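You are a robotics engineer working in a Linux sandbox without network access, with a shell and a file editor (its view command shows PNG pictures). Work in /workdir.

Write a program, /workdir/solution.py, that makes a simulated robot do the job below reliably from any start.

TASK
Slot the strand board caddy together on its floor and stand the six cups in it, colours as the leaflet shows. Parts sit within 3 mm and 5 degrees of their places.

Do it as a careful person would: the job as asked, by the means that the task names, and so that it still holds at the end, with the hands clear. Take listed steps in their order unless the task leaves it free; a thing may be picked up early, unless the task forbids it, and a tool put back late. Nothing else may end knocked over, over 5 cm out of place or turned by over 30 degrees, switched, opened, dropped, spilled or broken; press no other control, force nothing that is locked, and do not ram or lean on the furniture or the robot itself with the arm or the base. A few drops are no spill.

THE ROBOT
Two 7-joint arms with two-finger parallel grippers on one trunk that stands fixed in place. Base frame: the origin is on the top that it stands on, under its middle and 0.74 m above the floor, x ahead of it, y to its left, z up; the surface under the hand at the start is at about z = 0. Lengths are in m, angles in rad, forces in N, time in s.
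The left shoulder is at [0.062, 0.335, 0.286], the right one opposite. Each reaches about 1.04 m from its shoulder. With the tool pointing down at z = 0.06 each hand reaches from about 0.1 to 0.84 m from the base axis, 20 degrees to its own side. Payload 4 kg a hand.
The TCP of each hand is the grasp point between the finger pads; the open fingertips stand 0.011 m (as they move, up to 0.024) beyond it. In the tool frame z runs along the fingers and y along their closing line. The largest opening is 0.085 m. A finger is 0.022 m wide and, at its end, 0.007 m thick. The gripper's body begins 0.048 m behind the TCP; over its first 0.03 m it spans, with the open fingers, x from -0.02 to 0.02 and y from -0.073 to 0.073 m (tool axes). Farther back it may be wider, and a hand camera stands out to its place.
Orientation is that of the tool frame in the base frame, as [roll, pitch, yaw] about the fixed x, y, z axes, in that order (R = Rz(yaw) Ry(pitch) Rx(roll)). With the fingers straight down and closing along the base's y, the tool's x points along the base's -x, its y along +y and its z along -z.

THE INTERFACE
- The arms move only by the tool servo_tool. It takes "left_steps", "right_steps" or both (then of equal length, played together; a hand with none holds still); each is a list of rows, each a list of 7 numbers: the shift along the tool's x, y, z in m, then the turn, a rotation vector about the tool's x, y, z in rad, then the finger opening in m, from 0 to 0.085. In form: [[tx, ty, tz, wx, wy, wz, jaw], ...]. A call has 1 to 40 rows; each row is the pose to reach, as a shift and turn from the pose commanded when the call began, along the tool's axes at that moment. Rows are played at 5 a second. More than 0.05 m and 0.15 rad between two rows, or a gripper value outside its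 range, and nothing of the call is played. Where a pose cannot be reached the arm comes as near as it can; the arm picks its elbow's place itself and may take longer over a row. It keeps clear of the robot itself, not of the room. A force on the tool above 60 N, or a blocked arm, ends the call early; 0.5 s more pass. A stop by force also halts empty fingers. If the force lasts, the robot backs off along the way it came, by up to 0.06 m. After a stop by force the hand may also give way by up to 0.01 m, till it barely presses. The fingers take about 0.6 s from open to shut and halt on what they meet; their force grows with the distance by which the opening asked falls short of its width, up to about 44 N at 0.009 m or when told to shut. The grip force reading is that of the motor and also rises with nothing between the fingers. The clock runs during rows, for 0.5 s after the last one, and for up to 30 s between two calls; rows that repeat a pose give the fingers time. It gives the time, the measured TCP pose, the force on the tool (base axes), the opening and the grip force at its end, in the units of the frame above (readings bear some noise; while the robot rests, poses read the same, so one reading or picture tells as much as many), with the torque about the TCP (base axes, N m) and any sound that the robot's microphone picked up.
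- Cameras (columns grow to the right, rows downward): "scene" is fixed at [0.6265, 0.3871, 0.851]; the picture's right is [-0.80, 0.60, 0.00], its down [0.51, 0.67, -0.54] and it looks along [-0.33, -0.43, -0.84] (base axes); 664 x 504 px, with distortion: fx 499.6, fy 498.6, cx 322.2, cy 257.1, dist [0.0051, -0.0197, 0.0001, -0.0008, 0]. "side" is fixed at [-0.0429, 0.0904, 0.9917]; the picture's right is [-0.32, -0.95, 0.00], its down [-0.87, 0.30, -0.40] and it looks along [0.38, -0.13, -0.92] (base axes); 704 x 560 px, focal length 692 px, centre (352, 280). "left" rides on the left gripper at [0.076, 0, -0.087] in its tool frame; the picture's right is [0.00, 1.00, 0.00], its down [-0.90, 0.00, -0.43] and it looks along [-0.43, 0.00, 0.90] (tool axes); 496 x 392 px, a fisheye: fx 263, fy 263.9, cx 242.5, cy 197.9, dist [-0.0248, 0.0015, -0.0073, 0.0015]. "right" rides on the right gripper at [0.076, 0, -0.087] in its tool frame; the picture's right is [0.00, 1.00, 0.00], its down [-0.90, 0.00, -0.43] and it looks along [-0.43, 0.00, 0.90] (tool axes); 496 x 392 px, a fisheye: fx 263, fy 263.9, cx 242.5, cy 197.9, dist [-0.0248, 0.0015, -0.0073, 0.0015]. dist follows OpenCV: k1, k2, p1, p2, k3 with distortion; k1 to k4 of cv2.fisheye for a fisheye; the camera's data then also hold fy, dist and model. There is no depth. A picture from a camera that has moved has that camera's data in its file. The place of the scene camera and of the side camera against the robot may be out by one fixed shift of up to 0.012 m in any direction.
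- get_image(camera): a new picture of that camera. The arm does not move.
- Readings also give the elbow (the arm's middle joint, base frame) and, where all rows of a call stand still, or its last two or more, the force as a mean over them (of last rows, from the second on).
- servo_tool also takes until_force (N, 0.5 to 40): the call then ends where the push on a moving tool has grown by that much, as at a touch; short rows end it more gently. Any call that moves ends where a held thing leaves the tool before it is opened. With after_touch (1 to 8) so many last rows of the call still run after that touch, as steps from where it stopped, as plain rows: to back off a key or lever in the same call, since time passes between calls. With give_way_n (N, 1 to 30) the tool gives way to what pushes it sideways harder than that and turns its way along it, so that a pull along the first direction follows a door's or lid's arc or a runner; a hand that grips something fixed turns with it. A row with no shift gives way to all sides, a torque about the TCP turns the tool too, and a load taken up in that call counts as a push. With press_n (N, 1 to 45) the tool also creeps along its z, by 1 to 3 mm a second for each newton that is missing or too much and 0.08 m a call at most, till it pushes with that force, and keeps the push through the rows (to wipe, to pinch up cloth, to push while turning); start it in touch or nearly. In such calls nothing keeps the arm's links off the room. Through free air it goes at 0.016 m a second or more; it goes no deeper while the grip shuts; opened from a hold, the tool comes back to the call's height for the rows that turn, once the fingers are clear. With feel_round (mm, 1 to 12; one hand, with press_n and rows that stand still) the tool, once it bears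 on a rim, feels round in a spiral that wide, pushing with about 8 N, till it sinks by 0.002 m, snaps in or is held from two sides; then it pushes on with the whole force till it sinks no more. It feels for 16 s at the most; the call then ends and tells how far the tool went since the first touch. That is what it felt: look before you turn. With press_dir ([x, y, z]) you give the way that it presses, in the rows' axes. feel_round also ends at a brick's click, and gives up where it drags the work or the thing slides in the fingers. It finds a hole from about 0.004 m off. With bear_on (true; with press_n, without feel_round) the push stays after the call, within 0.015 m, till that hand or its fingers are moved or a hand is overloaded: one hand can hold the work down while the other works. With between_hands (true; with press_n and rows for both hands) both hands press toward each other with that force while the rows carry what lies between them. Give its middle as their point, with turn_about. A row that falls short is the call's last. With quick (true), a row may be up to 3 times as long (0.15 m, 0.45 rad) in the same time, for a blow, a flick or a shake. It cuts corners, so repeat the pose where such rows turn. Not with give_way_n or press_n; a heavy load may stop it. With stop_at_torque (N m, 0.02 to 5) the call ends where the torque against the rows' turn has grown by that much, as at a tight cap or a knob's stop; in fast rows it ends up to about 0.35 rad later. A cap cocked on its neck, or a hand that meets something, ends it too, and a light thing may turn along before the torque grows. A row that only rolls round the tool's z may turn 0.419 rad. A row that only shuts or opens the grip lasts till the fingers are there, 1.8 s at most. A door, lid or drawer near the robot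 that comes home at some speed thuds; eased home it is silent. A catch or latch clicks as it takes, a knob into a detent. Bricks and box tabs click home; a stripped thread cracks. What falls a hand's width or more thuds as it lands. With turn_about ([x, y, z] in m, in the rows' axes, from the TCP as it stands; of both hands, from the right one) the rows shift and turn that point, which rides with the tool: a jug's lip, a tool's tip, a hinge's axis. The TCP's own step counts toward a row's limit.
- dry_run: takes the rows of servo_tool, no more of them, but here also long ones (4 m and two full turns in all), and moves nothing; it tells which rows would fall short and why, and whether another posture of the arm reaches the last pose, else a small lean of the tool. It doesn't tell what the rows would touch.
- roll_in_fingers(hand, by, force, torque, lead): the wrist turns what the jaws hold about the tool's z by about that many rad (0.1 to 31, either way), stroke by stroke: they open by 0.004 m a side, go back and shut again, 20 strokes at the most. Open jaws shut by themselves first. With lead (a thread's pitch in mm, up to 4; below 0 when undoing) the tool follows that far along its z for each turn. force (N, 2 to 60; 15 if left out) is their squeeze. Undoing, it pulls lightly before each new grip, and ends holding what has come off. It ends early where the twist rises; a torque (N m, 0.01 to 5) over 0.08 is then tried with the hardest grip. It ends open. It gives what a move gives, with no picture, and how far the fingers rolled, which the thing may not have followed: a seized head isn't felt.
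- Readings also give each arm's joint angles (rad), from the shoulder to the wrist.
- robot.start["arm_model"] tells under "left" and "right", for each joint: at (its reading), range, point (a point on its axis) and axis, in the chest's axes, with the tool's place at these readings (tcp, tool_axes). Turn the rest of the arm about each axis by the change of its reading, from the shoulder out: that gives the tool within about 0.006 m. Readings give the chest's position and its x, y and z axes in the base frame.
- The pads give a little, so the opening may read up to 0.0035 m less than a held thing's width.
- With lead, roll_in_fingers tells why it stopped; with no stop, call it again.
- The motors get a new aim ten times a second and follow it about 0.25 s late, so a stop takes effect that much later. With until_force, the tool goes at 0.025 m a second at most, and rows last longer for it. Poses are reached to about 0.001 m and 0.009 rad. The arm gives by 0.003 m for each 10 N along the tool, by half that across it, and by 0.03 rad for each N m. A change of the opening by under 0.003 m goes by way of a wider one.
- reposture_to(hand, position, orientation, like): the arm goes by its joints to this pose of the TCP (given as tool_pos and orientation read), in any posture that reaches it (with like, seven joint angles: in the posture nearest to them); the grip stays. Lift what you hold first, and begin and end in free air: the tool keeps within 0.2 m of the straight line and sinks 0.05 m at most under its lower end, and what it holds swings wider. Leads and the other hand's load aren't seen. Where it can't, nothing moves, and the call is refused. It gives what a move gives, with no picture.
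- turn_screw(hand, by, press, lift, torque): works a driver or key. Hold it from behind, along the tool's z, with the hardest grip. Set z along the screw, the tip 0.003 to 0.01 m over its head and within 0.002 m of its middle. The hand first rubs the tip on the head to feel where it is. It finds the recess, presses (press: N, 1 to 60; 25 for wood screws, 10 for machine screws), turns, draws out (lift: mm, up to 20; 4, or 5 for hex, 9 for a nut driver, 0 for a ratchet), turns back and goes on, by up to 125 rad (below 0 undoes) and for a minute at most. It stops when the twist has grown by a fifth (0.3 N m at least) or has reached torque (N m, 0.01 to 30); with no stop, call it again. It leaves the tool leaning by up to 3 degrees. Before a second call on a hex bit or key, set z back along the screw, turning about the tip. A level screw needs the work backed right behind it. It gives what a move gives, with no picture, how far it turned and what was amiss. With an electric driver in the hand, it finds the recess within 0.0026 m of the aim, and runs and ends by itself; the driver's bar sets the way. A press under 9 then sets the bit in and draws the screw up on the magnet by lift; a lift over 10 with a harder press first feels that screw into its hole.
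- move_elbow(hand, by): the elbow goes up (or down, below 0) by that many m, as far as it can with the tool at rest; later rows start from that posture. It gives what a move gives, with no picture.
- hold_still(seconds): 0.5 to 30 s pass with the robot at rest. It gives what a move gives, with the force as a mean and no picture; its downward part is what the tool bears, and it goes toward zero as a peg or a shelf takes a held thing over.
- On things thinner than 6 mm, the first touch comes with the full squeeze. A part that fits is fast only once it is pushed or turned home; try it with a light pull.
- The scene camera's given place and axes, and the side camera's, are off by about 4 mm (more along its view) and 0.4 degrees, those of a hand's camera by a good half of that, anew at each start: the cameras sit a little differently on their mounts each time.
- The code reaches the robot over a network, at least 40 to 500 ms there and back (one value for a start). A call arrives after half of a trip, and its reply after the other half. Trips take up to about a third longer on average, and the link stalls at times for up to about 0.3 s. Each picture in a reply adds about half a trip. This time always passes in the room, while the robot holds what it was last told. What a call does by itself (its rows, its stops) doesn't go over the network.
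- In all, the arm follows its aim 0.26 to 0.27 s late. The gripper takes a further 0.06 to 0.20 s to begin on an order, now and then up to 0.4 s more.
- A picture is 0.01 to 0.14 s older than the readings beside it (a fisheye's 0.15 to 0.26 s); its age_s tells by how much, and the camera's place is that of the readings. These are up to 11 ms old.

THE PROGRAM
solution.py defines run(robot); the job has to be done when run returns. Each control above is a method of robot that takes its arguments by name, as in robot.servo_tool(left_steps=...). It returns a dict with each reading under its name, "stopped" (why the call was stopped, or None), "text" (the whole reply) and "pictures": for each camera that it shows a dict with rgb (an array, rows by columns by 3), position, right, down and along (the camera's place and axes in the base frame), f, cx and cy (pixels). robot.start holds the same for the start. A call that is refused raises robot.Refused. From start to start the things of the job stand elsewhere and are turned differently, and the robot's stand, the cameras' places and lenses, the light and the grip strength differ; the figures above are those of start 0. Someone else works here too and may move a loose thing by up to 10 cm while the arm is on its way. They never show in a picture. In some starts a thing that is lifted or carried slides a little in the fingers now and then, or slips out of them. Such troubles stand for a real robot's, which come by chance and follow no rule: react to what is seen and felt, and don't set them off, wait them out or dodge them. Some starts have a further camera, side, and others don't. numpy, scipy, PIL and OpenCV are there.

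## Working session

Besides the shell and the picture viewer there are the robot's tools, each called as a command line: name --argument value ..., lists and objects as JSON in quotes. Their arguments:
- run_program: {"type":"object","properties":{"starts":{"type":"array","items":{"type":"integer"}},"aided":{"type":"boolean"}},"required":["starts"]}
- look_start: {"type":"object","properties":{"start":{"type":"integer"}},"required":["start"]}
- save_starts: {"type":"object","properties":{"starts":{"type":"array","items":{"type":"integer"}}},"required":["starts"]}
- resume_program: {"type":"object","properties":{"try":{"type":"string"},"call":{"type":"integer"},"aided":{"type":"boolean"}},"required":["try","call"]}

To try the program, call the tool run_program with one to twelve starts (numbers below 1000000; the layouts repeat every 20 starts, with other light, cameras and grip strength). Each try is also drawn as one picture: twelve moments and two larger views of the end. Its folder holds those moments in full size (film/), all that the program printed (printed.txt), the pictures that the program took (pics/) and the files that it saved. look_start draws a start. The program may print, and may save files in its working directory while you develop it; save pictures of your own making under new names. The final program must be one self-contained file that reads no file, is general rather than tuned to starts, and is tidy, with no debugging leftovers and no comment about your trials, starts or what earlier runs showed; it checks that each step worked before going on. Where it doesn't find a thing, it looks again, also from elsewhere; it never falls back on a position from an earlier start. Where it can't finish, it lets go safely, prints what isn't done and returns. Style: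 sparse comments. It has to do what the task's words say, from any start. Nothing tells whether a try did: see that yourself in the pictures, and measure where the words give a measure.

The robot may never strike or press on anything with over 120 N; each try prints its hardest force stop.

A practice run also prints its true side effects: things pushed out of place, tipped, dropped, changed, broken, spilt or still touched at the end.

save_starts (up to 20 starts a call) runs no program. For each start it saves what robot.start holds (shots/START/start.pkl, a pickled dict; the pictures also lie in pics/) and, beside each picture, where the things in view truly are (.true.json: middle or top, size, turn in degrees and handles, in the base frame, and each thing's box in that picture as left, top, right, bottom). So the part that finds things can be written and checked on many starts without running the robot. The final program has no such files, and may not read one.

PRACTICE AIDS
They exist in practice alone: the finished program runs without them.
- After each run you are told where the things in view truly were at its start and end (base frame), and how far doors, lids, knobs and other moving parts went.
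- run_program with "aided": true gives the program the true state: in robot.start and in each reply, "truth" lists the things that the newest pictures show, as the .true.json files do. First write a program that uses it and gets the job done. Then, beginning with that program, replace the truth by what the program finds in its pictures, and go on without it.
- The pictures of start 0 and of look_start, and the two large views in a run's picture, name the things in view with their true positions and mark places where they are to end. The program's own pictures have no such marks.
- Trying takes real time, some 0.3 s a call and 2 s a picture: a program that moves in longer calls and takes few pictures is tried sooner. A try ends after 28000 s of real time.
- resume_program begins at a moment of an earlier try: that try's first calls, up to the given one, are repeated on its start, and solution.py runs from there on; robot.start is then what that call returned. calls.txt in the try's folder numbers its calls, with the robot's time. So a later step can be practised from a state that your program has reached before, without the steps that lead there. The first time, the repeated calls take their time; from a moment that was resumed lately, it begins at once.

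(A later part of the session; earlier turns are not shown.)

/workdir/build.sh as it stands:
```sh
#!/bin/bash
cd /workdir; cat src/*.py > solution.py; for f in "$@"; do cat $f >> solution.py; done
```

```bash
cd /workdir; sleep 20; cat o1.txt | cut -c1-200; pgrep -af t73
```

```text
042_start296:1 cross board [257. 206.  26.] [-0.97  0.26  0.  ]
  retrieval None 19s
  other ('right w9 at [ 0.  0. 29.] lean 0.00/0.00 -> floor', array([183., 224.,  28.]))
   push option [-0.26 -0.97] 0.055 -1.54 22
  push ('right', array([283.4, 304.1,  49.5]), array([267.2, 243.2,  49.5])) 6s
042_start296:2 cross board [235. 213.  27.] [-0.97  0.24  0.05]
  retrieval None 18s
  other ('right w9 at [ 0.  0. 29.] lean 0.00/0.00 -> floor', array([175., 226.,  28.]))
   push option [-0.24 -0.97] 0.055 -0.29 16
  push ('right', array([258.8, 310.8,  49.5]), array([243.7, 249.7,  49.5])) 7s
042_start296:3 cross board [228. 183.  27.] [-0.97  0.24  0.02]
  retrieval right w44 at [74.  4. 22.] lean 0.02/0.79 -> [ 380. -100.  300.] + left w9 at [ 0. -0. 29.] lean 1.55/0.00 -> floor 13s
042_start282:0 cross board [299. 171.  27.] [-1.   -0.05  0.01]
  retrieval None 15s
  other ('right w9 at [ 0.  0. 29.] lean 0.00/0.00 -> floor', array([195., 164.,  28.]))
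   push option [ 0.05 -1.  ] 0.055 -2.12 14
  push ('right', array([294.5, 271.6,  49.5]), array([297.4, 208.6,  49.5])) 6s
042_start282:1 cross board [301. 141.  26.] [-1.   -0.04  0.  ]
  retrieval right w44 at [74.  4. 22.] lean 0.00/0.79 -> [ 380. -100.  300.] + left w9 at [ 0. -0. 29.] lean 1.57/0.00 -> floor 9s
```

```bash
cd /workdir && python strip.py; wc -l final.py; ./build.sh dev_tail.py x11.py; cat scan.py
```

```text
unused local cost in plan_push
unused ['run']
2394 lines; longer than 130: 0 longest 124
2393 final.py
import sys,re,glob
for d in sorted(glob.glob('/workdir/runs/%s*'%sys.argv[1])):
    L=open(d+'/log.txt').read().split('\n'); o=[]; n=0; cur=''
    for l in L:
        if ' == ' in l: w=l.split(); o.append(' '+w[2][0].upper()+w[3][:2]); n=0; cup='cup' in l
        elif 'peck' in l: n+=1
        elif ' home h' in l: o.append('%d'%n if n else '+'); n=0
        elif 'SLID' in l:
            v=[float(x) for x in re.findall(r'-?[\d.]+',l)]
            if abs(v[1])>2.2 or v[3]<0.4 or (not cup): o.append('(%.0f,%.0f,%.0f m%.1f)'%tuple(v))
        elif 'STOP' in l: o.append('[STOP]')
        elif 'amiss' in l: o.append('[amiss %s]'%l.split()[2])
        elif 'refind' in l: o.append('[ref %s]'%','.join(l.split('[')[1].split()[:2]))
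        elif 'differ' in l: o.append('[q]')
        elif 'calibrate' in l: o.append('[cal %s]'%l.split()[-2])
        elif ' cup h ' in l and 'NOTE' not in l and 'TROUBLE' not in l and float(l.split()[3])>12: o.append('[h%s]'%l.split()[3])
        elif 'TROUBLE' in l: o.append(' TROUBLE(%d)'%n)
        elif 'NOTE' in l: o.append('[%s]'%l.split('NOTE')[1].strip()[:40])
    print(d.split('_')[-1],''.join(o))
```

run_program --starts '[296,282,283,300,301,302]'

```text
start 296: the program ran to its end; ended at 999 s after 408 calls; force stops 0; side effects: none; picture: runs/043_start296/film.png
truly, at the start (base frame, m): caddy floor middle [0.3, -0.071, 0.006], turned -167.0 degrees; caddy side middle [0.171, 0.23, 0.034], turned -104.0 degrees; caddy side middle [0.276, 0.204, 0.034], turned -104.0 degrees; cross board middle [0.206, 0.221, 0.028], turned -104.0 degrees; cross board middle [0.241, 0.213, 0.028], turned -104.0 degrees; cross board middle [0.311, 0.195, 0.028], turned -104.0 degrees; cross board middle [0.346, 0.187, 0.028], turned -104.0 degrees; handle board middle [0.381, 0.178, 0.066], turned -104.0 degrees; red parts cup middle [0.487, -0.376, 0.031], turned 136.0 degrees; red parts cup middle [0.005, -0.212, 0.031], turned 175.0 degrees; yellow parts cup middle [0.399, -0.244, 0.031], turned 12.0 degrees; yellow parts cup middle [0.41, -0.5, 0.031], turned -37.0 degrees; blue parts cup middle [0.276, -0.264, 0.031], turned 49.0 degrees; blue parts cup middle [0.079, -0.106, 0.031], turned 132.0 degrees; caddy leaflet middle [0.562, -0.034, 0.133], turned -88.0 degrees; slotted board holder middle [0.276, 0.204, 0.011], turned -104.0 degrees
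truly, at the end (base frame, m): caddy floor middle [0.3, -0.074, 0.006], turned -167.0 degrees; caddy side middle [0.286, -0.012, 0.029], turned -167.0 degrees; caddy side middle [0.315, -0.135, 0.029], turned -167.0 degrees; cross board middle [0.332, -0.067, 0.034], turned -77.0 degrees; cross board middle [0.27, -0.081, 0.034], turned -77.0 degrees; cross board middle [0.209, -0.096, 0.034], turned 103.0 degrees; cross board middle [0.393, -0.052, 0.034], turned -77.0 degrees; handle board middle [0.301, -0.074, 0.072], turned -167.0 degrees; red parts cup middle [0.487, -0.376, 0.031], turned 136.0 degrees; red parts cup middle [0.005, -0.212, 0.031], turned 175.0 degrees; yellow parts cup middle [0.399, -0.244, 0.031], turned 12.0 degrees; yellow parts cup middle [0.41, -0.5, 0.031], turned -37.0 degrees; blue parts cup middle [0.276, -0.264, 0.031], turned 49.0 degrees; blue parts cup middle [0.079, -0.106, 0.031], turned 132.0 degrees; caddy leaflet middle [0.562, -0.034, 0.133], turned -88.0 degrees; slotted board holder middle [0.277, 0.207, 0.011], turned -104.0 degrees
The caddy is together and the six cups stand in it.

start 282: the program ran to its end; ended at 747 s after 241 calls; force stops 0; side effects: none; picture: runs/043_start282/film.png
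truly, at the start (base frame, m): caddy floor middle [0.315, -0.15, 0.006], turned -90.0 degrees; caddy side middle [0.159, 0.162, 0.034], turned -87.0 degrees; caddy side middle [0.267, 0.168, 0.034], turned -87.0 degrees; cross board middle [0.195, 0.164, 0.028], turned -87.0 degrees; cross board middle [0.231, 0.166, 0.028], turned -87.0 degrees; cross board middle [0.303, 0.17, 0.028], turned -87.0 degrees; cross board middle [0.339, 0.173, 0.028], turned -87.0 degrees; handle board middle [0.375, 0.175, 0.066], turned -87.0 degrees; red parts cup middle [0.171, -0.203, 0.031], turned -60.0 degrees; red parts cup middle [0.254, -0.382, 0.031], turned -91.0 degrees; yellow parts cup middle [0.404, -0.523, 0.031], turned 57.0 degrees; yellow parts cup middle [0.267, -0.463, 0.031], turned -77.0 degrees; blue parts cup middle [0.444, -0.218, 0.031], turned 93.0 degrees; blue parts cup middle [0.457, -0.371, 0.031], turned -22.0 degrees; spacer sleeve middle [0.335, -0.565, 0.011], turned -90.0 degrees; spacer sleeve middle [0.28, -0.565, 0.011], turned -90.0 degrees
truly, at the end (base frame, m): caddy floor middle [0.314, -0.15, 0.006], turned -90.0 degrees; caddy side middle [0.252, -0.15, 0.029], turned -90.0 degrees; caddy side middle [0.378, -0.15, 0.029], turned -90.0 degrees; cross board middle [0.315, -0.181, 0.034], turned -180.0 degrees; cross board middle [0.315, -0.245, 0.034], turned -180.0 degrees; cross board middle [0.319, 0.16, 0.034], turned -88.0 degrees; cross board middle [0.342, 0.162, 0.028], turned -88.0 degrees; handle board middle [0.161, 0.159, 0.066], turned -88.0 degrees; red parts cup middle [0.171, -0.203, 0.031], turned -60.0 degrees; red parts cup middle [0.254, -0.382, 0.031], turned -91.0 degrees; yellow parts cup middle [0.404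, -0.523, 0.031], turned 57.0 degrees; yellow parts cup middle [0.267, -0.463, 0.031], turned -77.0 degrees; blue parts cup middle [0.444, -0.218, 0.031], turned 93.0 degrees; blue parts cup middle [0.457, -0.371, 0.031], turned -22.0 degrees; slotted board holder middle [0.269, 0.16, 0.011], turned -88.0 degrees; caddy leaflet middle [0.598, -0.088, 0.133], turned -92.0 degrees
Stopped: no arm can bring the cross board to its place.
Not in place: cross board, cross board, handle board.

start 283: the program ran to its end; ended at 1134 s after 326 calls; force stops 0; side effects: none; picture: runs/043_start283/film.png
truly, at the start (base frame, m): caddy floor middle [0.415, -0.224, 0.006], turned -17.0 degrees; caddy side middle [0.148, 0.127, 0.034], turned -106.0 degrees; caddy side middle [0.252, 0.098, 0.034], turned -106.0 degrees; cross board middle [0.183, 0.117, 0.028], turned -106.0 degrees; cross board middle [0.217, 0.107, 0.028], turned -106.0 degrees; cross board middle [0.287, 0.088, 0.028], turned -106.0 degrees; cross board middle [0.321, 0.078, 0.028], turned -106.0 degrees; handle board middle [0.356, 0.068, 0.066], turned -106.0 degrees; red parts cup middle [0.209, -0.11, 0.031], turned 138.0 degrees; red parts cup middle [0.231, -0.394, 0.031], turned 144.0 degrees; yellow parts cup middle [0.352, -0.423, 0.031], turned 17.0 degrees; yellow parts cup middle [0.284, -0.517, 0.031], turned -168.0 degrees; blue parts cup middle [0.466, -0.387, 0.031], turned 89.0 degrees; blue parts cup middle [0.376, -0.538, 0.031], turned 132.0 degrees; caddy leaflet middle [0.672, -0.236, 0.133], turned -88.0 degrees; spacer sleeve middle [0.385, -0.615, 0.011], turned -90.0 degrees
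truly, at the end (base frame, m): caddy floor middle [0.416, -0.223, 0.006], turned -16.0 degrees; caddy side middle [0.399, -0.284, 0.029], turned 164.0 degrees; caddy side middle [0.434, -0.163, 0.029], turned -16.0 degrees; cross board middle [0.183, 0.121, 0.028], turned -106.0 degrees; cross board middle [0.206, 0.116, 0.034], turned -106.0 degrees; cross board middle [0.301, 0.09, 0.034], turned -106.0 degrees; cross board middle [0.323, 0.082, 0.028], turned -106.0 degrees; handle board middle [0.148, 0.13, 0.066], turned -106.0 degrees; red parts cup middle [0.209, -0.11, 0.031], turned 138.0 degrees; red parts cup middle [0.231, -0.394, 0.031], turned 144.0 degrees; yellow parts cup middle [0.352, -0.423, 0.031], turned 17.0 degrees; yellow parts cup middle [0.284, -0.517, 0.031], turned -168.0 degrees; blue parts cup middle [0.466, -0.387, 0.031], turned 89.0 degrees; blue parts cup middle [0.376, -0.538, 0.031], turned 132.0 degrees; slotted board holder middle [0.253, 0.102, 0.011], turned -106.0 degrees
Stopped: no arm can bring the cross board to its place.
Not in place: cross board, cross board, cross board, cross board, handle board.

start 300: the program ran to its end; ended at 722 s after 274 calls; force stops 0; side effects: none; picture: runs/043_start300/film.png
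truly, at the start (base frame, m): caddy floor middle [0.215, -0.099, 0.006], turned -10.0 degrees; caddy side middle [0.305, 0.167, 0.034], turned -87.0 degrees; caddy side middle [0.413, 0.172, 0.034], turned -87.0 degrees; cross board middle [0.341, 0.169, 0.028], turned -87.0 degrees; cross board middle [0.377, 0.171, 0.028], turned -87.0 degrees; cross board middle [0.448, 0.174, 0.028], turned -87.0 degrees; cross board middle [0.484, 0.176, 0.028], turned -87.0 degrees; handle board middle [0.52, 0.178, 0.066], turned -87.0 degrees; red parts cup middle [0.45, -0.012, 0.031], turned -160.0 degrees; red parts cup middle [0.352, -0.28, 0.031], turned -129.0 degrees; yellow parts cup middle [0.523, -0.374, 0.031], turned -163.0 degrees; yellow parts cup middle [0.297, -0.401, 0.031], turned -74.0 degrees; blue parts cup middle [0.501, -0.25, 0.031], turned 157.0 degrees; blue parts cup middle [0.413, -0.142, 0.031], turned -156.0 degrees; slotted board holder middle [0.413, 0.172, 0.011], turned -87.0 degrees; caddy leaflet middle [0.679, -0.05, 0.133], turned -91.0 degrees
truly, at the end (base frame, m): caddy floor middle [0.217, -0.099, 0.006], turned -9.0 degrees; caddy side middle [0.227, -0.037, 0.029], turned -9.0 degrees; caddy side middle [0.207, -0.161, 0.029], turned 171.0 degrees; cross board middle [0.123, -0.084, 0.034], turned -99.0 degrees; cross board middle [0.31, -0.114, 0.034], turned -99.0 degrees; cross board middle [0.186, -0.094, 0.034], turned 81.0 degrees; cross board middle [0.248, -0.104, 0.034], turned -99.0 degrees; handle board middle [0.216, -0.099, 0.072], turned 171.0 degrees; red parts cup middle [0.45, -0.012, 0.031], turned -160.0 degrees; red parts cup middle [0.352, -0.28, 0.031], turned -129.0 degrees; yellow parts cup middle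 [0.523, -0.374, 0.031], turned -163.0 degrees; yellow parts cup middle [0.297, -0.401, 0.031], turned -74.0 degrees; blue parts cup middle [0.501, -0.25, 0.031], turned 157.0 degrees; blue parts cup middle [0.413, -0.142, 0.031], turned -156.0 degrees; slotted board holder middle [0.412, 0.173, 0.011], turned -87.0 degrees
The caddy is together and the six cups stand in it.

start 301: the program ran to its end; ended at 729 s after 296 calls; force stops 0; side effects: none; picture: runs/043_start301/film.png
truly, at the start (base frame, m): caddy floor middle [0.375, -0.048, 0.006], turned 79.0 degrees; caddy side middle [0.249, 0.245, 0.034], turned -94.0 degrees; caddy side middle [0.357, 0.238, 0.034], turned -94.0 degrees; cross board middle [0.285, 0.243, 0.028], turned -94.0 degrees; cross board middle [0.321, 0.24, 0.028], turned -94.0 degrees; cross board middle [0.393, 0.235, 0.028], turned -94.0 degrees; cross board middle [0.429, 0.233, 0.028], turned -94.0 degrees; handle board middle [0.464, 0.23, 0.066], turned -94.0 degrees; red parts cup middle [0.437, -0.409, 0.031], turned 43.0 degrees; red parts cup middle [0.127, -0.116, 0.031], turned 116.0 degrees; yellow parts cup middle [0.301, -0.226, 0.031], turned -161.0 degrees; yellow parts cup middle [0.251, -0.356, 0.031], turned 126.0 degrees; blue parts cup middle [0.44, -0.292, 0.031], turned 30.0 degrees; blue parts cup middle [0.136, -0.248, 0.031], turned -160.0 degrees; slotted board holder middle [0.357, 0.238, 0.011], turned -94.0 degrees; caddy leaflet middle [0.61, -0.074, 0.133], turned -91.0 degrees
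truly, at the end (base frame, m): caddy floor middle [0.384, -0.044, 0.006], turned 80.0 degrees; caddy side middle [0.322, -0.032, 0.029], turned -101.0 degrees; caddy side middle [0.446, -0.055, 0.029], turned -101.0 degrees; cross board middle [0.367, -0.136, 0.034], turned 170.0 degrees; cross board middle [0.39, -0.012, 0.034], turned 170.0 degrees; cross board middle [0.378, -0.074, 0.034], turned 170.0 degrees; cross board middle [0.402, 0.05, 0.034], turned 170.0 degrees; handle board middle [0.385, -0.043, 0.072], turned -101.0 degrees; red parts cup middle [0.437, -0.409, 0.031], turned 43.0 degrees; red parts cup middle [0.127, -0.116, 0.031], turned 116.0 degrees; yellow parts cup middle [0.301, -0.226, 0.031], turned -161.0 degrees; yellow parts cup middle [0.251, -0.356, 0.031], turned 126.0 degrees; blue parts cup middle [0.44, -0.292, 0.031], turned 30.0 degrees; blue parts cup middle [0.136, -0.248, 0.031], turned -160.0 degrees; caddy leaflet middle [0.61, -0.074, 0.133], turned -91.0 degrees; slotted board holder middle [0.358, 0.238, 0.011], turned -94.0 degrees
The caddy is together and the six cups stand in it.

start 302: the program ran to its end; ended at 937 s after 337 calls; force stops 0; side effects: none; picture: runs/043_start302/film.png
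truly, at the start (base frame, m): caddy floor middle [0.315, -0.15, 0.006], turned -90.0 degrees; caddy side middle [0.159, 0.162, 0.034], turned -87.0 degrees; caddy side middle [0.267, 0.168, 0.034], turned -87.0 degrees; cross board middle [0.195, 0.164, 0.028], turned -87.0 degrees; cross board middle [0.231, 0.166, 0.028], turned -87.0 degrees; cross board middle [0.303, 0.17, 0.028], turned -87.0 degrees; cross board middle [0.339, 0.173, 0.028], turned -87.0 degrees; handle board middle [0.375, 0.175, 0.066], turned -87.0 degrees; red parts cup middle [0.171, -0.203, 0.031], turned -60.0 degrees; red parts cup middle [0.254, -0.382, 0.031], turned -91.0 degrees; yellow parts cup middle [0.404, -0.523, 0.031], turned 57.0 degrees; yellow parts cup middle [0.267, -0.463, 0.031], turned -77.0 degrees; blue parts cup middle [0.444, -0.218, 0.031], turned 93.0 degrees; blue parts cup middle [0.457, -0.371, 0.031], turned -22.0 degrees; caddy leaflet middle [0.598, -0.088, 0.133], turned -92.0 degrees; slotted board holder middle [0.267, 0.168, 0.011], turned -87.0 degrees
truly, at the end (base frame, m): caddy floor middle [0.311, -0.157, 0.006], turned -90.0 degrees; caddy side middle [0.248, -0.157, 0.029], turned -90.0 degrees; caddy side middle [0.374, -0.158, 0.029], turned -90.0 degrees; cross board middle [0.195, 0.164, 0.028], turned -87.0 degrees; cross board middle [0.312, -0.063, 0.034], turned 0.0 degrees; cross board middle [0.31, -0.188, 0.034], turned 180.0 degrees; cross board middle [0.31, -0.251, 0.034], turned 180.0 degrees; handle board middle [0.158, 0.163, 0.066], turned -87.0 degrees; red parts cup middle [0.171, -0.203, 0.031], turned -60.0 degrees; red parts cup middle [0.254, -0.382, 0.031], turned -91.0 degrees; yellow parts cup middle [0.404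, -0.523, 0.031], turned 57.0 degrees; yellow parts cup middle [0.267, -0.463, 0.031], turned -77.0 degrees; blue parts cup middle [0.444, -0.218, 0.031], turned 93.0 degrees; blue parts cup middle [0.457, -0.371, 0.031], turned -22.0 degrees; caddy leaflet middle [0.598, -0.088, 0.133], turned -92.0 degrees; slotted board holder middle [0.266, 0.168, 0.011], turned -87.0 degrees
Stopped: no arm can bring the cross board to its place.
Not in place: cross board, handle board.
```

```bash
cd /workdir && for s in 282 283 302; do echo "--- $s"; grep -n "NOTE\|TROUBLE\|push option\| == " runs/043_start$s/log.txt | cut -c1-170 | tail -42; done
```

```text
--- 282
6:116 == left side board [   2.1    0.    34.8 3130.3   -0.  -266.7] to [  377.5  -150.5    12.      0.      0.  -1570.5] w 0.009
21:156 == left side board [   4.2    0.    35.6 3093.6   -0.  -547. ] to [  251.1  -150.3    12.      0.      0.  -1569.3] w 0.009
37:192 == left cross board [   0.     0.    44.3 3141.6    0.     0. ] to [ 313.6 -182.    12.     0.     0.  3141.2] w 0.009
44:216 NOTE dropped cross board slot 4 side 1 tilt 0.14 h 59 off -2
45:218 NOTE recover the cross board slipped out of the left hand
58:245 NOTE found cross board 1.58 [316. 172.  34.] [0.79 0.05 0.61] spot [307. 170.  30.]
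59:245 == left cross board [   2.1    0.    45.8 3130.3   -0.  -266.7] to [ 313.6 -245.    12.     0.     0.  3141.2] w 0.009
75:315 == right cross board [  -0.    -0.    44.3    0.  3141.6    0. ] to [  313.6  -181.6    12.     -0.     -0.  -3140.4] w 0.009
91:392 == right handle board [  -0.    -0.   108.3    0.  3141.6    0. ] to [  159.5   161.9     6.      0.      0.  -1511.2] w 0.009
108:457    push option [1.   0.06] 0.03 -0.23 40
109:487 NOTE nudge [1.   0.06 0.  ] [14.  0.  0.] [-0.1 -0.6  0.2]
122:520 NOTE found cross board 1.78 [318. 173.  34.] [0.8  0.05 0.6 ] spot [316. 172.  30.]
123:520    push option [1.   0.06] 0.03 0.66 24
124:558 NOTE nudge [1.   0.06 0.  ] [12.  1.  0.] [ 0.1  0.8 -0.2]
137:590 NOTE found cross board 1.69 [319. 173.  34.] [0.79 0.05 0.62] spot [318. 173.  30.]
138:590    push option [1.   0.06] 0.03 1.68 32
139:626 NOTE nudge [1.   0.06 0.  ] [14.  2.  1.] [ 0.5 -0.2  0.6]
152:653 NOTE found cross board 1.67 [319. 173.  34.] [0.79 0.05 0.61] spot [319. 173.  30.]
153:653    push option [ 0.06 -1.  ] 0.03 2.00 16
154:693 NOTE nudge [ 0.06 -1.    0.  ] [  1. -19.   1.] [ 0.  -0.5 -0.1]
167:720 NOTE found cross board 1.74 [319. 160.  34.] [0.8  0.02 0.61] spot [319. 173.  30.]
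168:720 TROUBLE no arm can bring the cross board to its place None
--- 283
6:123 == left side board [   0.     0.    33.3 3141.6    0.     0. ] to [ 433.2 -164.    12.     0.     0.  -296.5] w 0.009
21:162 == right side board [  -0.    -0.    33.3    0.  3141.6    0. ] to [ 395.8 -284.4   12.     0.     0.  2844.6] w 0.009
38:217 == right cross board [  -0.    -0.    44.3    0.  3141.6    0. ] to [  325.4  -197.1    12.     -0.     -0.  -1851.9] w 0.009
45:245 NOTE dropped cross board slot 4 side 1 tilt 0.08 h 51 off -4
46:246 NOTE recover the cross board slipped out of the right hand
60:277 NOTE found cross board 1.51 [300.  86.  34.] [ 0.76 -0.21  0.61] spot [287.  89.  30.]
61:277 == right cross board [  -0.    -0.    44.3    0.  3141.6    0. ] to [  325.4  -197.1    12.     -0.     -0.  -1851.9] w 0.009
68:327 NOTE dropped cross board slot 2 side -1 tilt 0.19 h 39 off 3
69:329 NOTE recover the cross board slipped out of the right hand
83:356 NOTE found cross board 1.53 [204. 111.  34.] [-0.76  0.21  0.61] spot [212. 109.  30.]
84:356 == right handle board [  -0.    -0.   108.3    0.  3141.6    0. ] to [  148.2   127.3     6.     -0.     -0.  -1842.8] w 0.009
100:429    push option [ 0.96 -0.27] 0.03 -0.30 20
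101:483 NOTE nudge [ 0.96 -0.27  0.  ] [12. -3.  0.] [-0.3 -0.1 -0.6]
115:511 NOTE found cross board 1.56 [300.  86.  34.] [ 0.76 -0.22  0.61] spot [300.  86.  30.]
116:511    push option [-0.96  0.27] 0.03 -0.32 10
117:566 NOTE nudge [-0.96  0.27  0.  ] [-11.   3.   0.] [ 0.5 -0.1 -0.3]
131:602 NOTE found cross board 1.69 [205. 111.  34.] [-0.77  0.21  0.6 ] spot [204. 111.  30.]
132:602    push option [ 0.96 -0.27] 0.03 0.68 20
133:656 NOTE nudge [ 0.96 -0.27  0.  ] [12. -3.  0.] [-0.8 -0.7 -0.5]
147:686 NOTE found cross board 1.54 [300.  86.  34.] [ 0.76 -0.22  0.61] spot [300.  86.  30.]
148:686    push option [-0.96  0.27] 0.03 0.78 10
149:742 NOTE nudge [-0.96  0.27  0.  ] [-12.   4.   1.] [0.1 0.6 0.2]
163:774 NOTE found cross board 1.57 [204. 112.  34.] [-0.77  0.21  0.6 ] spot [205. 111.  30.]
164:774    push option [ 0.96 -0.27] 0.03 1.68 24
165:829 NOTE nudge [ 0.96 -0.27  0.  ] [11. -3. -0.] [ 0.7 -0.1 -0.6]
179:859 NOTE found cross board 1.38 [301.  86.  34.] [ 0.76 -0.22  0.61] spot [300.  86.  30.]
180:859    push option [-0.96  0.27] 0.03 1.68 10
181:918 NOTE nudge [-0.96  0.27  0.  ] [-13.   4.   2.] [0.9 0.1 0.6]
195:951 NOTE found cross board 1.53 [205. 112.  34.] [-0.76  0.21  0.61] spot [204. 112.  30.]
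196:951    push option [0.27 0.96] 0.03 2.34 16
197:995 NOTE nudge [0.27 0.96 0.  ] [ 2.  8. -1.] [ 0.8 -0.8  0.7]
211:1023 NOTE found cross board 1.63 [301.  89.  34.] [ 0.76 -0.21  0.61] spot [301.  86.  30.]
212:1023    push option [0.27 0.96] 0.03 2.00 12
213:1070 NOTE nudge [0.27 0.96 0.  ] [ 4. 13.  1.] [ 0.4 -0.1 -0.6]
227:1098 NOTE found cross board 1.57 [206. 117.  34.] [-0.77  0.21  0.61] spot [205. 112.  30.]
228:1098 TROUBLE no arm can bring the cross board to its place None
--- 302
1:20 NOTE reposture right [ 0.23  0.11  0.1   1.38 -0.01  1.66  0.02] [ 0.32  0.11  0.2   1.38 -0.02  1.65  0.03]
7:112 == left side board [   2.1    0.    34.8 3130.3   -0.  -266.7] to [  378.4  -150.5    12.     -0.     -0.  -1571.8] w 0.009
14:137 NOTE dropped side board slot 3 side 1 tilt 0.15 h 37 off -2
15:138 NOTE recover the side board slipped out of the left hand
28:163 NOTE found side board 1.72 [268. 165.  35.] [-0.01  0.03  1.  ] spot [273. 163.  30.]
29:163 == left side board [   0.     0.    33.3 3141.6    0.     0. ] to [  378.4  -150.5    12.     -0.     -0.  -1571.8] w 0.009
43:212 == left side board [   4.2    0.    35.6 3093.6   -0.  -547. ] to [  252.   -150.1    12.     -0.     -0.  -1573.1] w 0.009
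59:249 == left cross board [   0.     0.    44.3 3141.6    0.     0. ] to [  314.4  -184.1    12.     -0.     -0.  -3135.6] w 0.009
75:293 == left cross board [   2.1    0.    45.8 3130.3   -0.  -266.7] to [  316.3  -248.3    12.     -0.     -0.  -3140.9] w 0.009
82:317 NOTE dropped cross board slot 2 side -1 tilt 0.25 h 48 off 3
83:318 NOTE recover the cross board slipped out of the left hand
96:344 NOTE found cross board 1.62 [219. 161.  36.] [-0.81 -0.03  0.59] spot [223. 162.  30.]
97:344 == left handle board [   2.1    0.   109.8 3130.3   -0.  -266.7] to [  160.    162.      6.      0.      0.  -1512.1] w 0.009
110:402 == left cross board [   0.     0.    44.3 3141.6    0.     0. ] to [  316.3  -248.3    12.     -0.     -0.  -3140.9] w 0.009
125:456    push option [-1.   -0.06] 0.03 -0.34 20
126:500 NOTE nudge [-1.   -0.06  0.  ] [-14.   0.   1.] [-0.7  0.4  2.8]
139:532 NOTE found cross board 1.69 [217. 161.  37.] [-0.79 -0.03  0.61] spot [219. 161.  30.]
140:532    push option [-1.   -0.06] 0.03 0.68 20
141:569 NOTE nudge [-1.   -0.06  0.  ] [-14.  -0.   2.] [-0.1  0.   1.6]
154:601 NOTE found cross board 1.78 [217. 161.  37.] [-0.8  -0.03  0.6 ] spot [217. 161.  30.]
155:601    push option [ 0.06 -1.  ] 0.03 1.21 12
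156:634 NOTE nudge [ 0.06 -1.    0.  ] [  2. -38.   1.] [ 0.4 -0.3  0.7]
169:666 NOTE found cross board 1.67 [220. 133.  36.] [-0.87 -0.05  0.49] spot [217. 161.  30.]
170:666    push option [ 0.07 -1.  ] 0.055 -1.24 12
171:710 NOTE nudge [ 0.07 -1.    0.  ] [  4. -62.   1.] [-0.1  0.1 -0.4]
183:742 NOTE found cross board 1.71 [227.  87.  26.] [-1.   -0.07  0.  ] spot [220. 133.  30.]
184:742 == right cross board [   74.     11.8    22.      0.   2221.4 -2221.4] to [  387.8  -113.5   284.4   271.2 -1012.1 -2443.5] w 0.044
185:742 == left cross board [   0.     0.    44.3 3141.6    0.     0. ] to [316.2 -59.6  12.    0.    0.    1.5] w 0.009
191:802 NOTE pivoted 0.0 [-3.8 -0.2 -0.4 -7.3 11.  -3.7]
228:928 TROUBLE no arm can bring the cross board to its place None
```

View /workdir/runs/043_start283/film.png

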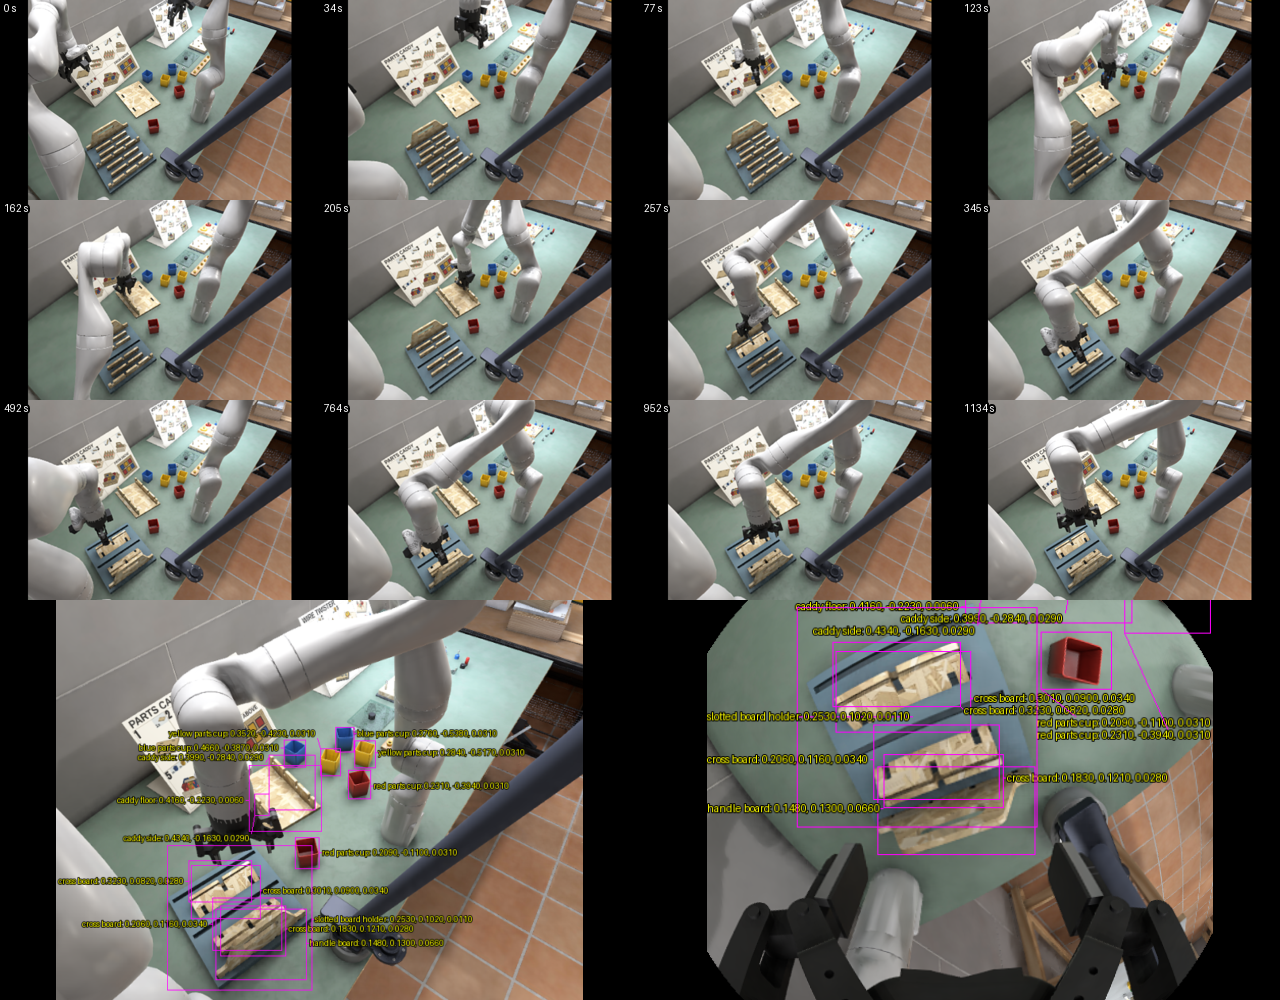

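```bash
cd /workdir && sed -n 95,215p src/a_geom.py
```

```text
def prism(outline, half):
    return np.array([(x, y, z) for x, z in outline for y in (-half, half)], float)


def half_spaces(solids):
    out = []
    for corners in solids:
        planes = np.unique(ConvexHull(corners).equations.round(7), axis=0)
        out.append(planes[np.arange(8) % len(planes)])
    return np.array(out)


def rim_points(solids, step):
    """Points along the edges of convex solids, and across their faces."""
    out = []
    for corners in solids:
        hull = ConvexHull(corners)
        pairs = {tuple(sorted(p)) for s in hull.simplices for p in itertools.combinations(s, 2)}
        for i, j in pairs:
            n = int(np.linalg.norm(corners[i] - corners[j]) / step) + 2
            out.append(np.linspace(corners[i], corners[j], n))
    points = np.vstack(out)
    return points[np.unique((points / (0.5 * step)).round(), axis=0, return_index=True)[1]]


def rounded(corners):
    """Outline through (x, z, radius) corners."""
    out = []
    for i, (x, z, r) in enumerate(corners):
        c = np.array([x, z])
        a = c + r * unit(np.array(corners[i - 1][:2]) - c)
        b = c + r * unit(np.array(corners[(i + 1) % len(corners)][:2]) - c)
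        out += [(1 - t) ** 2 * a + 2 * t * (1 - t) * c + t * t * b for t in (0, .33, .67, 1)] if r else [c]
    return np.array(out)


def mirrored(half):
    return half + [(-x, z, r) for x, z, r in half[::-1]]


def ring_edges(lower, upper, hole=False):
    """Edges (start, end, normal, normal) of the solid between two like outlines."""
    axis = unit(np.mean(upper - lower, axis=0))
    step = np.roll(lower, -1, axis=0) - lower
    turn = np.sign(np.cross(lower, step).sum(axis=0) @ axis) * (-1 if hole else 1)
    sides = turn * unit(np.cross(step, upper - lower))
    edges = []
    for i in range(len(lower)):
        j = (i + 1) % len(lower)
        if np.linalg.norm(step[i]) > 0.004:
            edges += [(lower[i], lower[j], -axis, sides[i]), (upper[i], upper[j], axis, sides[i])]
        if turn * np.cross(step[i - 1], step[i]) @ axis > 0:
            edges.append((lower[i], upper[i], sides[i - 1], sides[i]))
    return edges


def level_ring(outline, z0, z1, hole=False, taper=1.0):
    return ring_edges(np.array([(x * taper, y * taper, z0) for x, y in outline]),
                      np.array([(x, y, z1) for x, y in outline]), hole)


def rectangle(x, y, hx, hy, r=0.0):
    return rounded([(x - hx, y - hy, r), (x + hx, y - hy, r), (x + hx, y + hy, r), (x - hx, y + hy, r)])


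class Shape:
    def __init__(self, solids, edges=(), step=0.003):
        self.corners = np.vstack(solids)
        self.middle = (self.corners.min(axis=0) + self.corners.max(axis=0)) / 2
        self.planes = half_spaces(solids)
        self.skin = rim_points(solids, 0.008) if edges else None
        samples = []
        for a, b, n1, n2 in edges:
            length = np.linalg.norm(b - a)
            spare = min(0.0015, 0.2 * length) / length
            for t in np.linspace(spare, 1 - spare, max(4, int(length / step))):
                samples.append((a + t * (b - a), unit(b - a), n1, n2))
        self.samples = np.array(samples)


def board_shape(half_outline, blocks, hole=None):
    """Blocks are convex outlines that fill the board's half; those off the middle are mirrored."""
    edges = []
    for outline, inner in ((rounded(mirrored(half_outline)), False), (hole, True)):
        if outline is not None:
            faces = prism(outline, THICK / 2)
            edges += ring_edges(faces[0::2], faces[1::2], inner)
    blocks = blocks + [[(-x, z) for x, z in b] for b in blocks if min(x for x, _ in b) > 0]
    return Shape([prism(b, THICK / 2) for b in blocks], edges)


def notch(x, mouth, foot, way):
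    return [(x - way * 0.005, mouth, 0.0025), (x - way * 0.005, foot, 0),
            (x + way * 0.005, foot, 0), (x + way * 0.005, mouth, 0.0025)]


def block(x0, x1, root, end, cut0=0.0, cut1=0.0):
    way = np.sign(end - root)
    return [(x0, root), (x0, end - way * cut0), (x0 + cut0, end), (x1 - cut1, end), (x1, end - way * cut1), (x1, root)]


def kit_shapes():
    mid, near, far, c = WALL / 2, PITCH / 2, 1.5 * PITCH, 0.002
    side = board_shape(
        [(0.048, 0, 0), (0.048, -TAB, c), (0.078, -TAB, c), (0.078, 0, 0), (0.113, 0, 0), (0.113, WALL, 0.005)]
        + notch(far, WALL, mid, -1) + notch(near, WALL, mid, -1),
        [block(-0.113, 0.113, 0, mid), block(0.048, 0.078, 0, -TAB), block(-0.0265, 0.0265, mid, WALL, c, c),
         block(0.0365, 0.0895, mid, WALL, c, c), block(0.0995, 0.113, mid, WALL, c, 0.004)])
    cross = board_shape(
        notch(PITCH, 0, mid, 1) + [(0.0815, 0, 0), (0.0815, WALL, 0.005), (0.005, WALL, 0.0025), (0.005, mid, 0)],
        [block(0.005, 0.0815, mid, WALL, c, 0.004), block(-0.058, 0.058, mid, 0), block(0.068, 0.0815, mid, 0)])
    handle = board_shape(
        notch(near, 0, mid, 1) + notch(far, 0, mid, 1)
        + [(0.113, 0, 0), (0.113, WALL, 0.005), (0.088, WALL, 0.005), (0.0576, 0.12, 0.009)],
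        [block(-0.113, 0.113, mid, WALL, 0.004, 0.004), block(-0.0265, 0.0265, mid, 0), block(0.0365, 0.0895, mid, 0),
         block(0.0995, 0.113, mid, 0), [(-0.0875, WALL), (0.0875, WALL), (0.0755, 0.074), (-0.0755, 0.074)],
         [(0.041, 0.074), (0.0755, 0.074), (0.065, 0.1), (0.041, 0.1)],
         [(-0.065, 0.1), (0.065, 0.1), (0.06, 0.113), (0.05, 0.12), (-0.05, 0.12), (-0.06, 0.113)]],
        rectangle(0, 0.087, 0.0415, 0.0128, 0.0115))
    edges = level_ring(rectangle(0, 0, 0.117, 0.085), -FLOOR_TOP, 0)
```

```bash
cd /workdir && cat src/c_z_fallen.py | sed -n 1,168p
```

```text
# ---------------------------------------------------------------- finding what has fallen

ANY_WAY = np.array([0.01, 0.01, 0.01, 0.15, 0.15, 0.15])


def distance_to(body, points):
    return gaps(body.shape.planes, apply(inv(body.pose), points))


class Relief:
    """Depths of the wood that two views, side by side, both show."""
    FOCAL, HALF, NEAREST, RANGE = 330.0, 250, 24, 112

    def __init__(self, views, spot):
        self.view, eyes = views[0], [view.pose[:3, 3] for view in views]
        across, sight = unit(eyes[1] - eyes[0]), spot - np.mean(eyes, axis=0)
        along = unit(sight - across * (sight @ across))
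        self.axes, self.eye = np.c_[across, np.cross(along, across), along], eyes[0]
        spare = self.NEAREST + self.RANGE
        u, v = np.meshgrid(np.arange(-self.HALF - spare, self.HALF), np.arange(-self.HALF, self.HALF))
        rays = np.dstack([u + 30, v, np.full(u.shape, self.FOCAL)]) @ self.axes.T / self.FOCAL
        pictures = [np.uint8(view.sample(view.rgb, view.project(eye + rays))) for view, eye in zip(views, eyes)]
        matcher = cv2.StereoSGBM_create(self.NEAREST, self.RANGE, 5, P1=400, P2=2400, disp12MaxDiff=1, preFilterCap=31,
                                        uniquenessRatio=12, speckleWindowSize=120, speckleRange=1,
                                        mode=cv2.STEREO_SGBM_MODE_HH)
        parallax, rays = matcher.compute(*pictures)[:, spare:] / 16, rays[:, spare:]
        depth = self.FOCAL * np.linalg.norm(eyes[1] - eyes[0]) / np.maximum(parallax, 1)
        points = self.eye + rays * depth[..., None]
        wood = np.all([np.isin(labels_at(view, points), (3, 4)) for view in views], axis=0)
        good = wood & (parallax > self.NEAREST) & (np.abs(points[..., 2] - 0.07) < 0.075)
        self.depth, self.points = np.where(good, depth, 0), points[good]

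    def sees_past(self, points):
        """Whether the sight goes on beyond these points."""
        local = (points - self.eye) @ self.axes
        pixels = local[..., :2] / np.maximum(local[..., 2:], 0.01) * self.FOCAL + (self.HALF - 29.5, self.HALF + 0.5)
        u, v = np.moveaxis(np.clip(np.int32(pixels) + 1, 0, 2 * self.HALF + 1), -1, 0)
        beyond = np.pad(self.depth, 1)[v, u] > local[..., 2] + 0.003
        labels = labels_at(self.view, points)
        return beyond | (labels == 1) | ((labels == 2) & (points[..., 2] > RACK_TOP))


def stray_points(reliefs, scene, spot):
    """Wood that no known thing accounts for."""
    points = np.vstack([relief.points for relief in reliefs])
    points = points[np.unique((points / 0.002).round(), axis=0, return_index=True)[1]]
    points = points[(points[:, 2] > 0.003) & (np.linalg.norm(points[:, :2] - spot[:2], axis=1) < 0.3)]
    for body in scene:
        points = points[distance_to(body, points) > (0.03 if body.kind == 'leaflet' else 0.003)]
    return points


def plane_guesses(points, eye):
    """Frames whose x-z plane may be the middle plane of a board among these points."""
    chance, rest = np.random.default_rng(0), points
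    for _ in range(3):
        if len(rest) < 50:
            break
        a, b, c = rest[np.array([chance.choice(len(rest), 3, replace=False) for _ in range(500)]).T]
        normals, few = unit(np.cross(b - a, c - a)), rest[::len(rest) // 1500 + 1]
        best = (np.abs(few @ normals.T - (a * normals).sum(axis=1)) < 0.0015).sum(axis=0).argmax()
        face = rest[np.abs((rest - a[best]) @ normals[best]) < 0.002]
        middle = np.median(face, axis=0)
        axes = np.linalg.svd(face - face.mean(axis=0), full_matrices=False)[2]
        out = axes[2] * np.sign((eye - middle) @ axes[2])
        T = frame(middle - out * ((middle - face.mean(axis=0)) @ out + THICK / 2))
        T[:3, :3] = np.c_[axes[0], out, np.cross(axes[0], out)]
        yield T
        yield T @ frame(turn=(np.pi / 2, 0, 0))
        rest = rest[np.abs((rest - a[best]) @ normals[best]) > 0.003]
    a, b = points[chance.integers(len(points), size=(2, 300))]
    off = np.linalg.norm(np.cross(points[::len(points) // 800 + 1, None] - a, unit(b - a)), axis=2)
    best = ((off < 0.005).sum(axis=0) * (np.linalg.norm(b - a, axis=1) > 0.04)).argmax()
    strip = points[np.linalg.norm(np.cross(points - a[best], unit(b - a)[best]), axis=1) < 0.007]
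    way = np.linalg.svd(strip - strip.mean(axis=0), full_matrices=False)[2][0]
    line = frame(strip.mean(axis=0), (0, 0, np.arctan2(way[1], way[0]))) @ frame(turn=(0, -np.arcsin(way[2]), 0))
    for roll in np.arange(-0.75, 0.76, 0.25):
        yield line @ frame(turn=(roll, 0, 0))


def match_outlines(body, planes, points, reliefs):
    """For each plane, the score and the best pose of a board within it."""
    cell, size, angles = 0.002, 240, np.radians(np.arange(0, 360, 3))
    marks = cell * (np.arange(size) - size // 2)
    x, z = np.meshgrid(marks, marks)
    middle = shift(*body.shape.middle)
    centred = Body(body.kind, inv(middle))
    inside = np.float32([distance_to(centred, row) < 0.0005 for row in np.dstack([x, 0 * x, z])])
    turned = (cv2.warpAffine(inside, cv2.getRotationMatrix2D((size // 2,) * 2, np.degrees(a), 1), x.shape) for a in angles)
    spectra = [np.conj(np.fft.rfft2(np.fft.ifftshift(outline))) for outline in turned]
    for plane in planes:
        faces = [apply(plane, np.dstack([x, 0 * x + y, z])) for y in (-0.003, 0.003)]
        local = apply(inv(plane), points)
        within = (np.abs(local[:, 1]) < 0.0065) & (np.abs(local).max(axis=1) < marks[-1])
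        at = np.int32(local[within, ::2] / cell + size // 2 + 0.5)
        image = np.zeros(x.shape, np.float32)
        image[at[:, 1], at[:, 0]] = 1
        image -= 1.5 * np.mean([relief.sees_past(face) for relief in reliefs for face in faces], axis=0)
        image -= 0.05 + (np.maximum(*faces)[..., 2] < 0)
        spectrum = np.fft.rfft2(image)
        peaks = (cv2.minMaxLoc(np.fft.irfft2(outline * spectrum))[1::2] for outline in spectra)
        (score, (column, row)), angle = max(zip(peaks, angles))
        yield score, plane @ frame((marks[column], 0, marks[row]), (0, angle, 0)) @ inv(middle)


def find_board(body, pairs, scene, spot):
    """Set a board to where it lies in these pairs of views; gives how sure that is, from 0 to 2."""
    views, reliefs = [view for pair in pairs for view in pair], [Relief(pair, spot) for pair in pairs]
    points = stray_points(reliefs, scene, spot)
    if len(points) < 150:
        return 0
    planes = plane_guesses(points, np.mean([relief.eye for relief in reliefs], axis=0))
    guesses, found = match_outlines(body, planes, points, reliefs), []
    for score, body.local in sorted(guesses, key=lambda guess: -guess[0])[:4]:
        fit = Fit(views, [body], scene, {body: ANY_WAY}, ROUGH[1:])
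        share = np.mean(np.abs(distance_to(body, points)) < 0.0025)
        LOG('say', '   guess %.0f' % score, 'ag %.2f %d' % fit.agreement(), 'share %.2f' % share, mm(body.local), mm(inv(fit.origin[body]) @ body.local))
        found.append((fit.agreement()[0] + share, body.local))
    score, body.local = max(found, key=lambda guess: guess[0])
    return score


def silhouette(view, body):
    mask = np.zeros(view.rgb.shape[:2], np.uint8)
    corners = apply(body.pose, body.shape.corners)
    points = np.vstack([corners[:, None] * f + corners * (1 - f) for f in (0.25, 0.5)]).reshape(-1, 3)
    return cv2.fillConvexPoly(mask, cv2.convexHull(np.int32(view.project(points) + 0.5)), 1)


def find_cup(body, pairs, scene, spot):
    """Set a cup to where it lies in these pairs of views; gives how sure that is, from 0 to 2."""
    views, images = [view for pair in pairs for view in pair], []
    for view in views:
        image = worth(-0.4, table=-1, **{body.colour: 1})[label(view)]
        for other in scene:
            if other.colour in (body.colour, 'paper'):
                image[(cv2.dilate(silhouette(view, other), np.ones((5, 5))) > 0) & (image > 0)] = 0
        images.append(image)
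    marks = np.arange(-0.28, 0.28, 0.005)
    grid = lattice(spot[0] + marks, spot[1] + marks, np.arange(0.025, 0.12, 0.007))
    votes = sum(view.sample(cv2.blur(image, (31, 31)), view.project(grid)) for view, image in zip(views, images))
    centre, middle = grid[np.unravel_index(votes.argmax(), votes.shape)], shift(z=CUP_TOP / 2)

    def cover(T):
        body.local = T @ inv(middle)
        return sum(cv2.sumElems(image * silhouette(view, body))[0] for view, image in zip(views, images))

    def climb(T):
        best = cover(T)
        for size in (0.008, 0.004, 0.004, 0.002):
            for step in size * np.vstack([np.eye(6), -np.eye(6)]) * (1, 1, 1, 30, 30, 30):
                while (score := cover(nudged := shift(*step[:3]) @ T @ frame(turn=step[3:]))) > best:
                    best, T = score, nudged
        return best, T
    turns = [frame(centre, turn) for turn in itertools.product((-0.5, 0, 0.5), (-0.5, 0, 0.5), (-0.5, 0, 0.5))]
    block = max((climb(T) for T in sorted(turns, key=cover)[-3:]), key=lambda guess: guess[0])[1]
    found = []
    for turn in np.pi / 2 * np.array([(0, 0, 0), (1, 0, 0), (-1, 0, 0), (0, 1, 0), (0, -1, 0), (2, 0, 0)]):
        body.local = climb(block @ frame(turn=turn))[1] @ inv(middle)
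        fit = Fit(views, [body], scene, {body: ANY_WAY}, ROUGH[1:])
        sunk = min(0, apply(body.local, body.shape.corners)[:, 2].min() + 0.004)
        LOG('say', '   guess', 'ag %.2f %d' % fit.agreement(), 'cover %.0f' % cover(body.local @ middle), 'sunk %.1f' % (sunk * 1000), mm(body.local @ middle)[:3], body.local[:3, 2].round(2))
        found.append((fit.agreement()[0] + likeness(views, [body], scene)[0] + 20 * sunk, body.local))
    score, pose = max(found, key=lambda guess: guess[0])
    body.local = max((pose @ flat(0, 0, turn) for turn in body.turns), key=lambda T: T[2, 1])
    return score
```

```bash
cd /workdir && sed -n 1,30p src/a_geom.py | cut -c1-150; sed -n 215,262p src/a_geom.py; cat runs/043_start282/calls.txt | sed -n 1,3p; grep -n "" runs/043_start282/calls.txt | tail -30 | cut -c1-200
```

```text
"""Slot the strand board caddy together and stand the six cups in it."""
import contextlib
import itertools

import cv2
import numpy as np
from scipy.spatial import ConvexHull
from scipy.spatial.transform import Rotation

# The kit, in metres.
PITCH, THICK, WALL = 0.063, 0.009, 0.044
FLOOR_TOP, RACK_TOP, RACK_FOOT, RACK_PITCH = 0.012, 0.022, 0.006, 0.036
TAB, CUP_HALF, CUP_TOP, CUP_TAPER = 0.011, 0.0253, 0.062, 0.905
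RACK_ORDER = ('side', 'cross', 'cross', 'side', 'cross', 'cross', 'handle')
COLOURS = ('red', 'yellow', 'blue')


class Trouble(Exception):
    """A step did not work out."""


class Lost(Trouble):
    """What a hand held has left it, somewhere near these spots."""

    def __init__(self, arm, spots):
        super().__init__(f'the {arm.held} slipped out of the {arm.name} hand')
        self.arm, self.spots = arm, spots


# ---------------------------------------------------------------- frames
    edges = level_ring(rectangle(0, 0, 0.117, 0.085), -FLOOR_TOP, 0)
    for x, y in itertools.product((-PITCH, PITCH), repeat=2):
        edges += [e for e in level_ring(rectangle(x, y, 0.0153, 0.0047), -FLOOR_TOP, 0, True) if e[2][2] > 0.9]
    floor = Shape([box(-0.117, 0.117, *y, -FLOOR_TOP, 0) for y in ((-0.085, -0.0677), (-0.0583, 0.0583), (0.0677, 0.085))]
                  + [box(*x, -0.07, 0.07, -FLOOR_TOP, 0) for x in ((-0.117, -0.0783), (-0.0477, 0.0477), (0.0783, 0.117))],
                  edges)
    rack = Shape([box(-0.122, 0.122, -0.126, 0.126, 0, RACK_TOP)], level_ring(rectangle(0, 0, 0.122, 0.126), 0, RACK_TOP))
    h = CUP_HALF
    solid = box(-h, h, -h, h, 0, CUP_TOP)
    solid[::2, :2] *= CUP_TAPER
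    cup = Shape([solid], level_ring(rectangle(0, 0, h, h, 0.003), 0, CUP_TOP, taper=CUP_TAPER), 0.002)
    leaflet = Shape([np.array([(x, y, z) for x in (-0.21, 0.21) for y, z in ((0, 0), (0.146, 0.27), (0.193, 0))])])
    foot = Shape([box(-0.11, 0.071, -0.027, 0.027, 0.083, 0.11), box(-0.048, 0.048, -0.046, 0.046, 0, 0.083)])
    return dict(side=side, cross=cross, handle=handle, floor=floor, rack=rack, cup=cup, leaflet=leaflet, foot=foot)


SHAPES = kit_shapes()


class Body:
    """A thing of the kit. With a parent, its pose is given in the parent's frame. One that is astray may lie anyhow."""

    def __init__(self, kind, pose, parent=None, colour='wood', shape=None):
        self.kind, self.shape, self.colour = kind, shape or SHAPES[kind], colour
        self.local, self.parent, self.astray = pose, parent, False

    @property
    def pose(self):
        return self.local if self.parent is None else self.parent.pose @ self.local

    @property
    def middle(self):
        return apply(self.pose, self.shape.middle)

    def put(self, pose, parent=None):
        self.parent = parent
        self.local = pose if parent is None else inv(parent.pose) @ pose

    @property
    def turns(self):
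        """The turns about its upright after which it looks the same."""
        return np.arange(0, 6, np.pi / 2 if self.kind == 'cup' else np.pi)

    def off(self, pose):
        """Distance and angle from a pose."""
        middle = shift(*self.shape.middle)
        return np.min([apart(pose @ flat(0, 0, turn) @ middle, self.pose @ middle) for turn in self.turns], axis=0)

1 2.0 s servo_tool
2 7.4 s servo_tool
3 9.1 s servo_tool
212:212 642.9 s get_image
213:213 645.1 s servo_tool
214:214 645.3 s get_image
215:215 650.5 s servo_tool
216:216 650.7 s get_image
217:217 653.0 s servo_tool
218:218 653.1 s get_image
219:219 685.1 s servo_tool
220:220 687.5 s servo_tool
221:221 690.4 s servo_tool
222:222 692.9 s servo_tool
223:223 694.4 s servo_tool
224:224 697.4 s servo_tool
225:225 702.2 s servo_tool
226:226 702.4 s get_image
227:227 704.6 s servo_tool
228:228 704.8 s get_image
229:229 709.9 s servo_tool
230:230 710.1 s get_image
231:231 712.1 s servo_tool
232:232 712.3 s get_image
233:233 717.2 s servo_tool
234:234 717.4 s get_image
235:235 719.7 s servo_tool
236:236 719.8 s get_image
237:237 742.2 s get_image
238:238 742.5 s get_image
239:239 742.8 s get_image
240:240 746.0 s servo_tool
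241:241 747.3 s servo_tool
```

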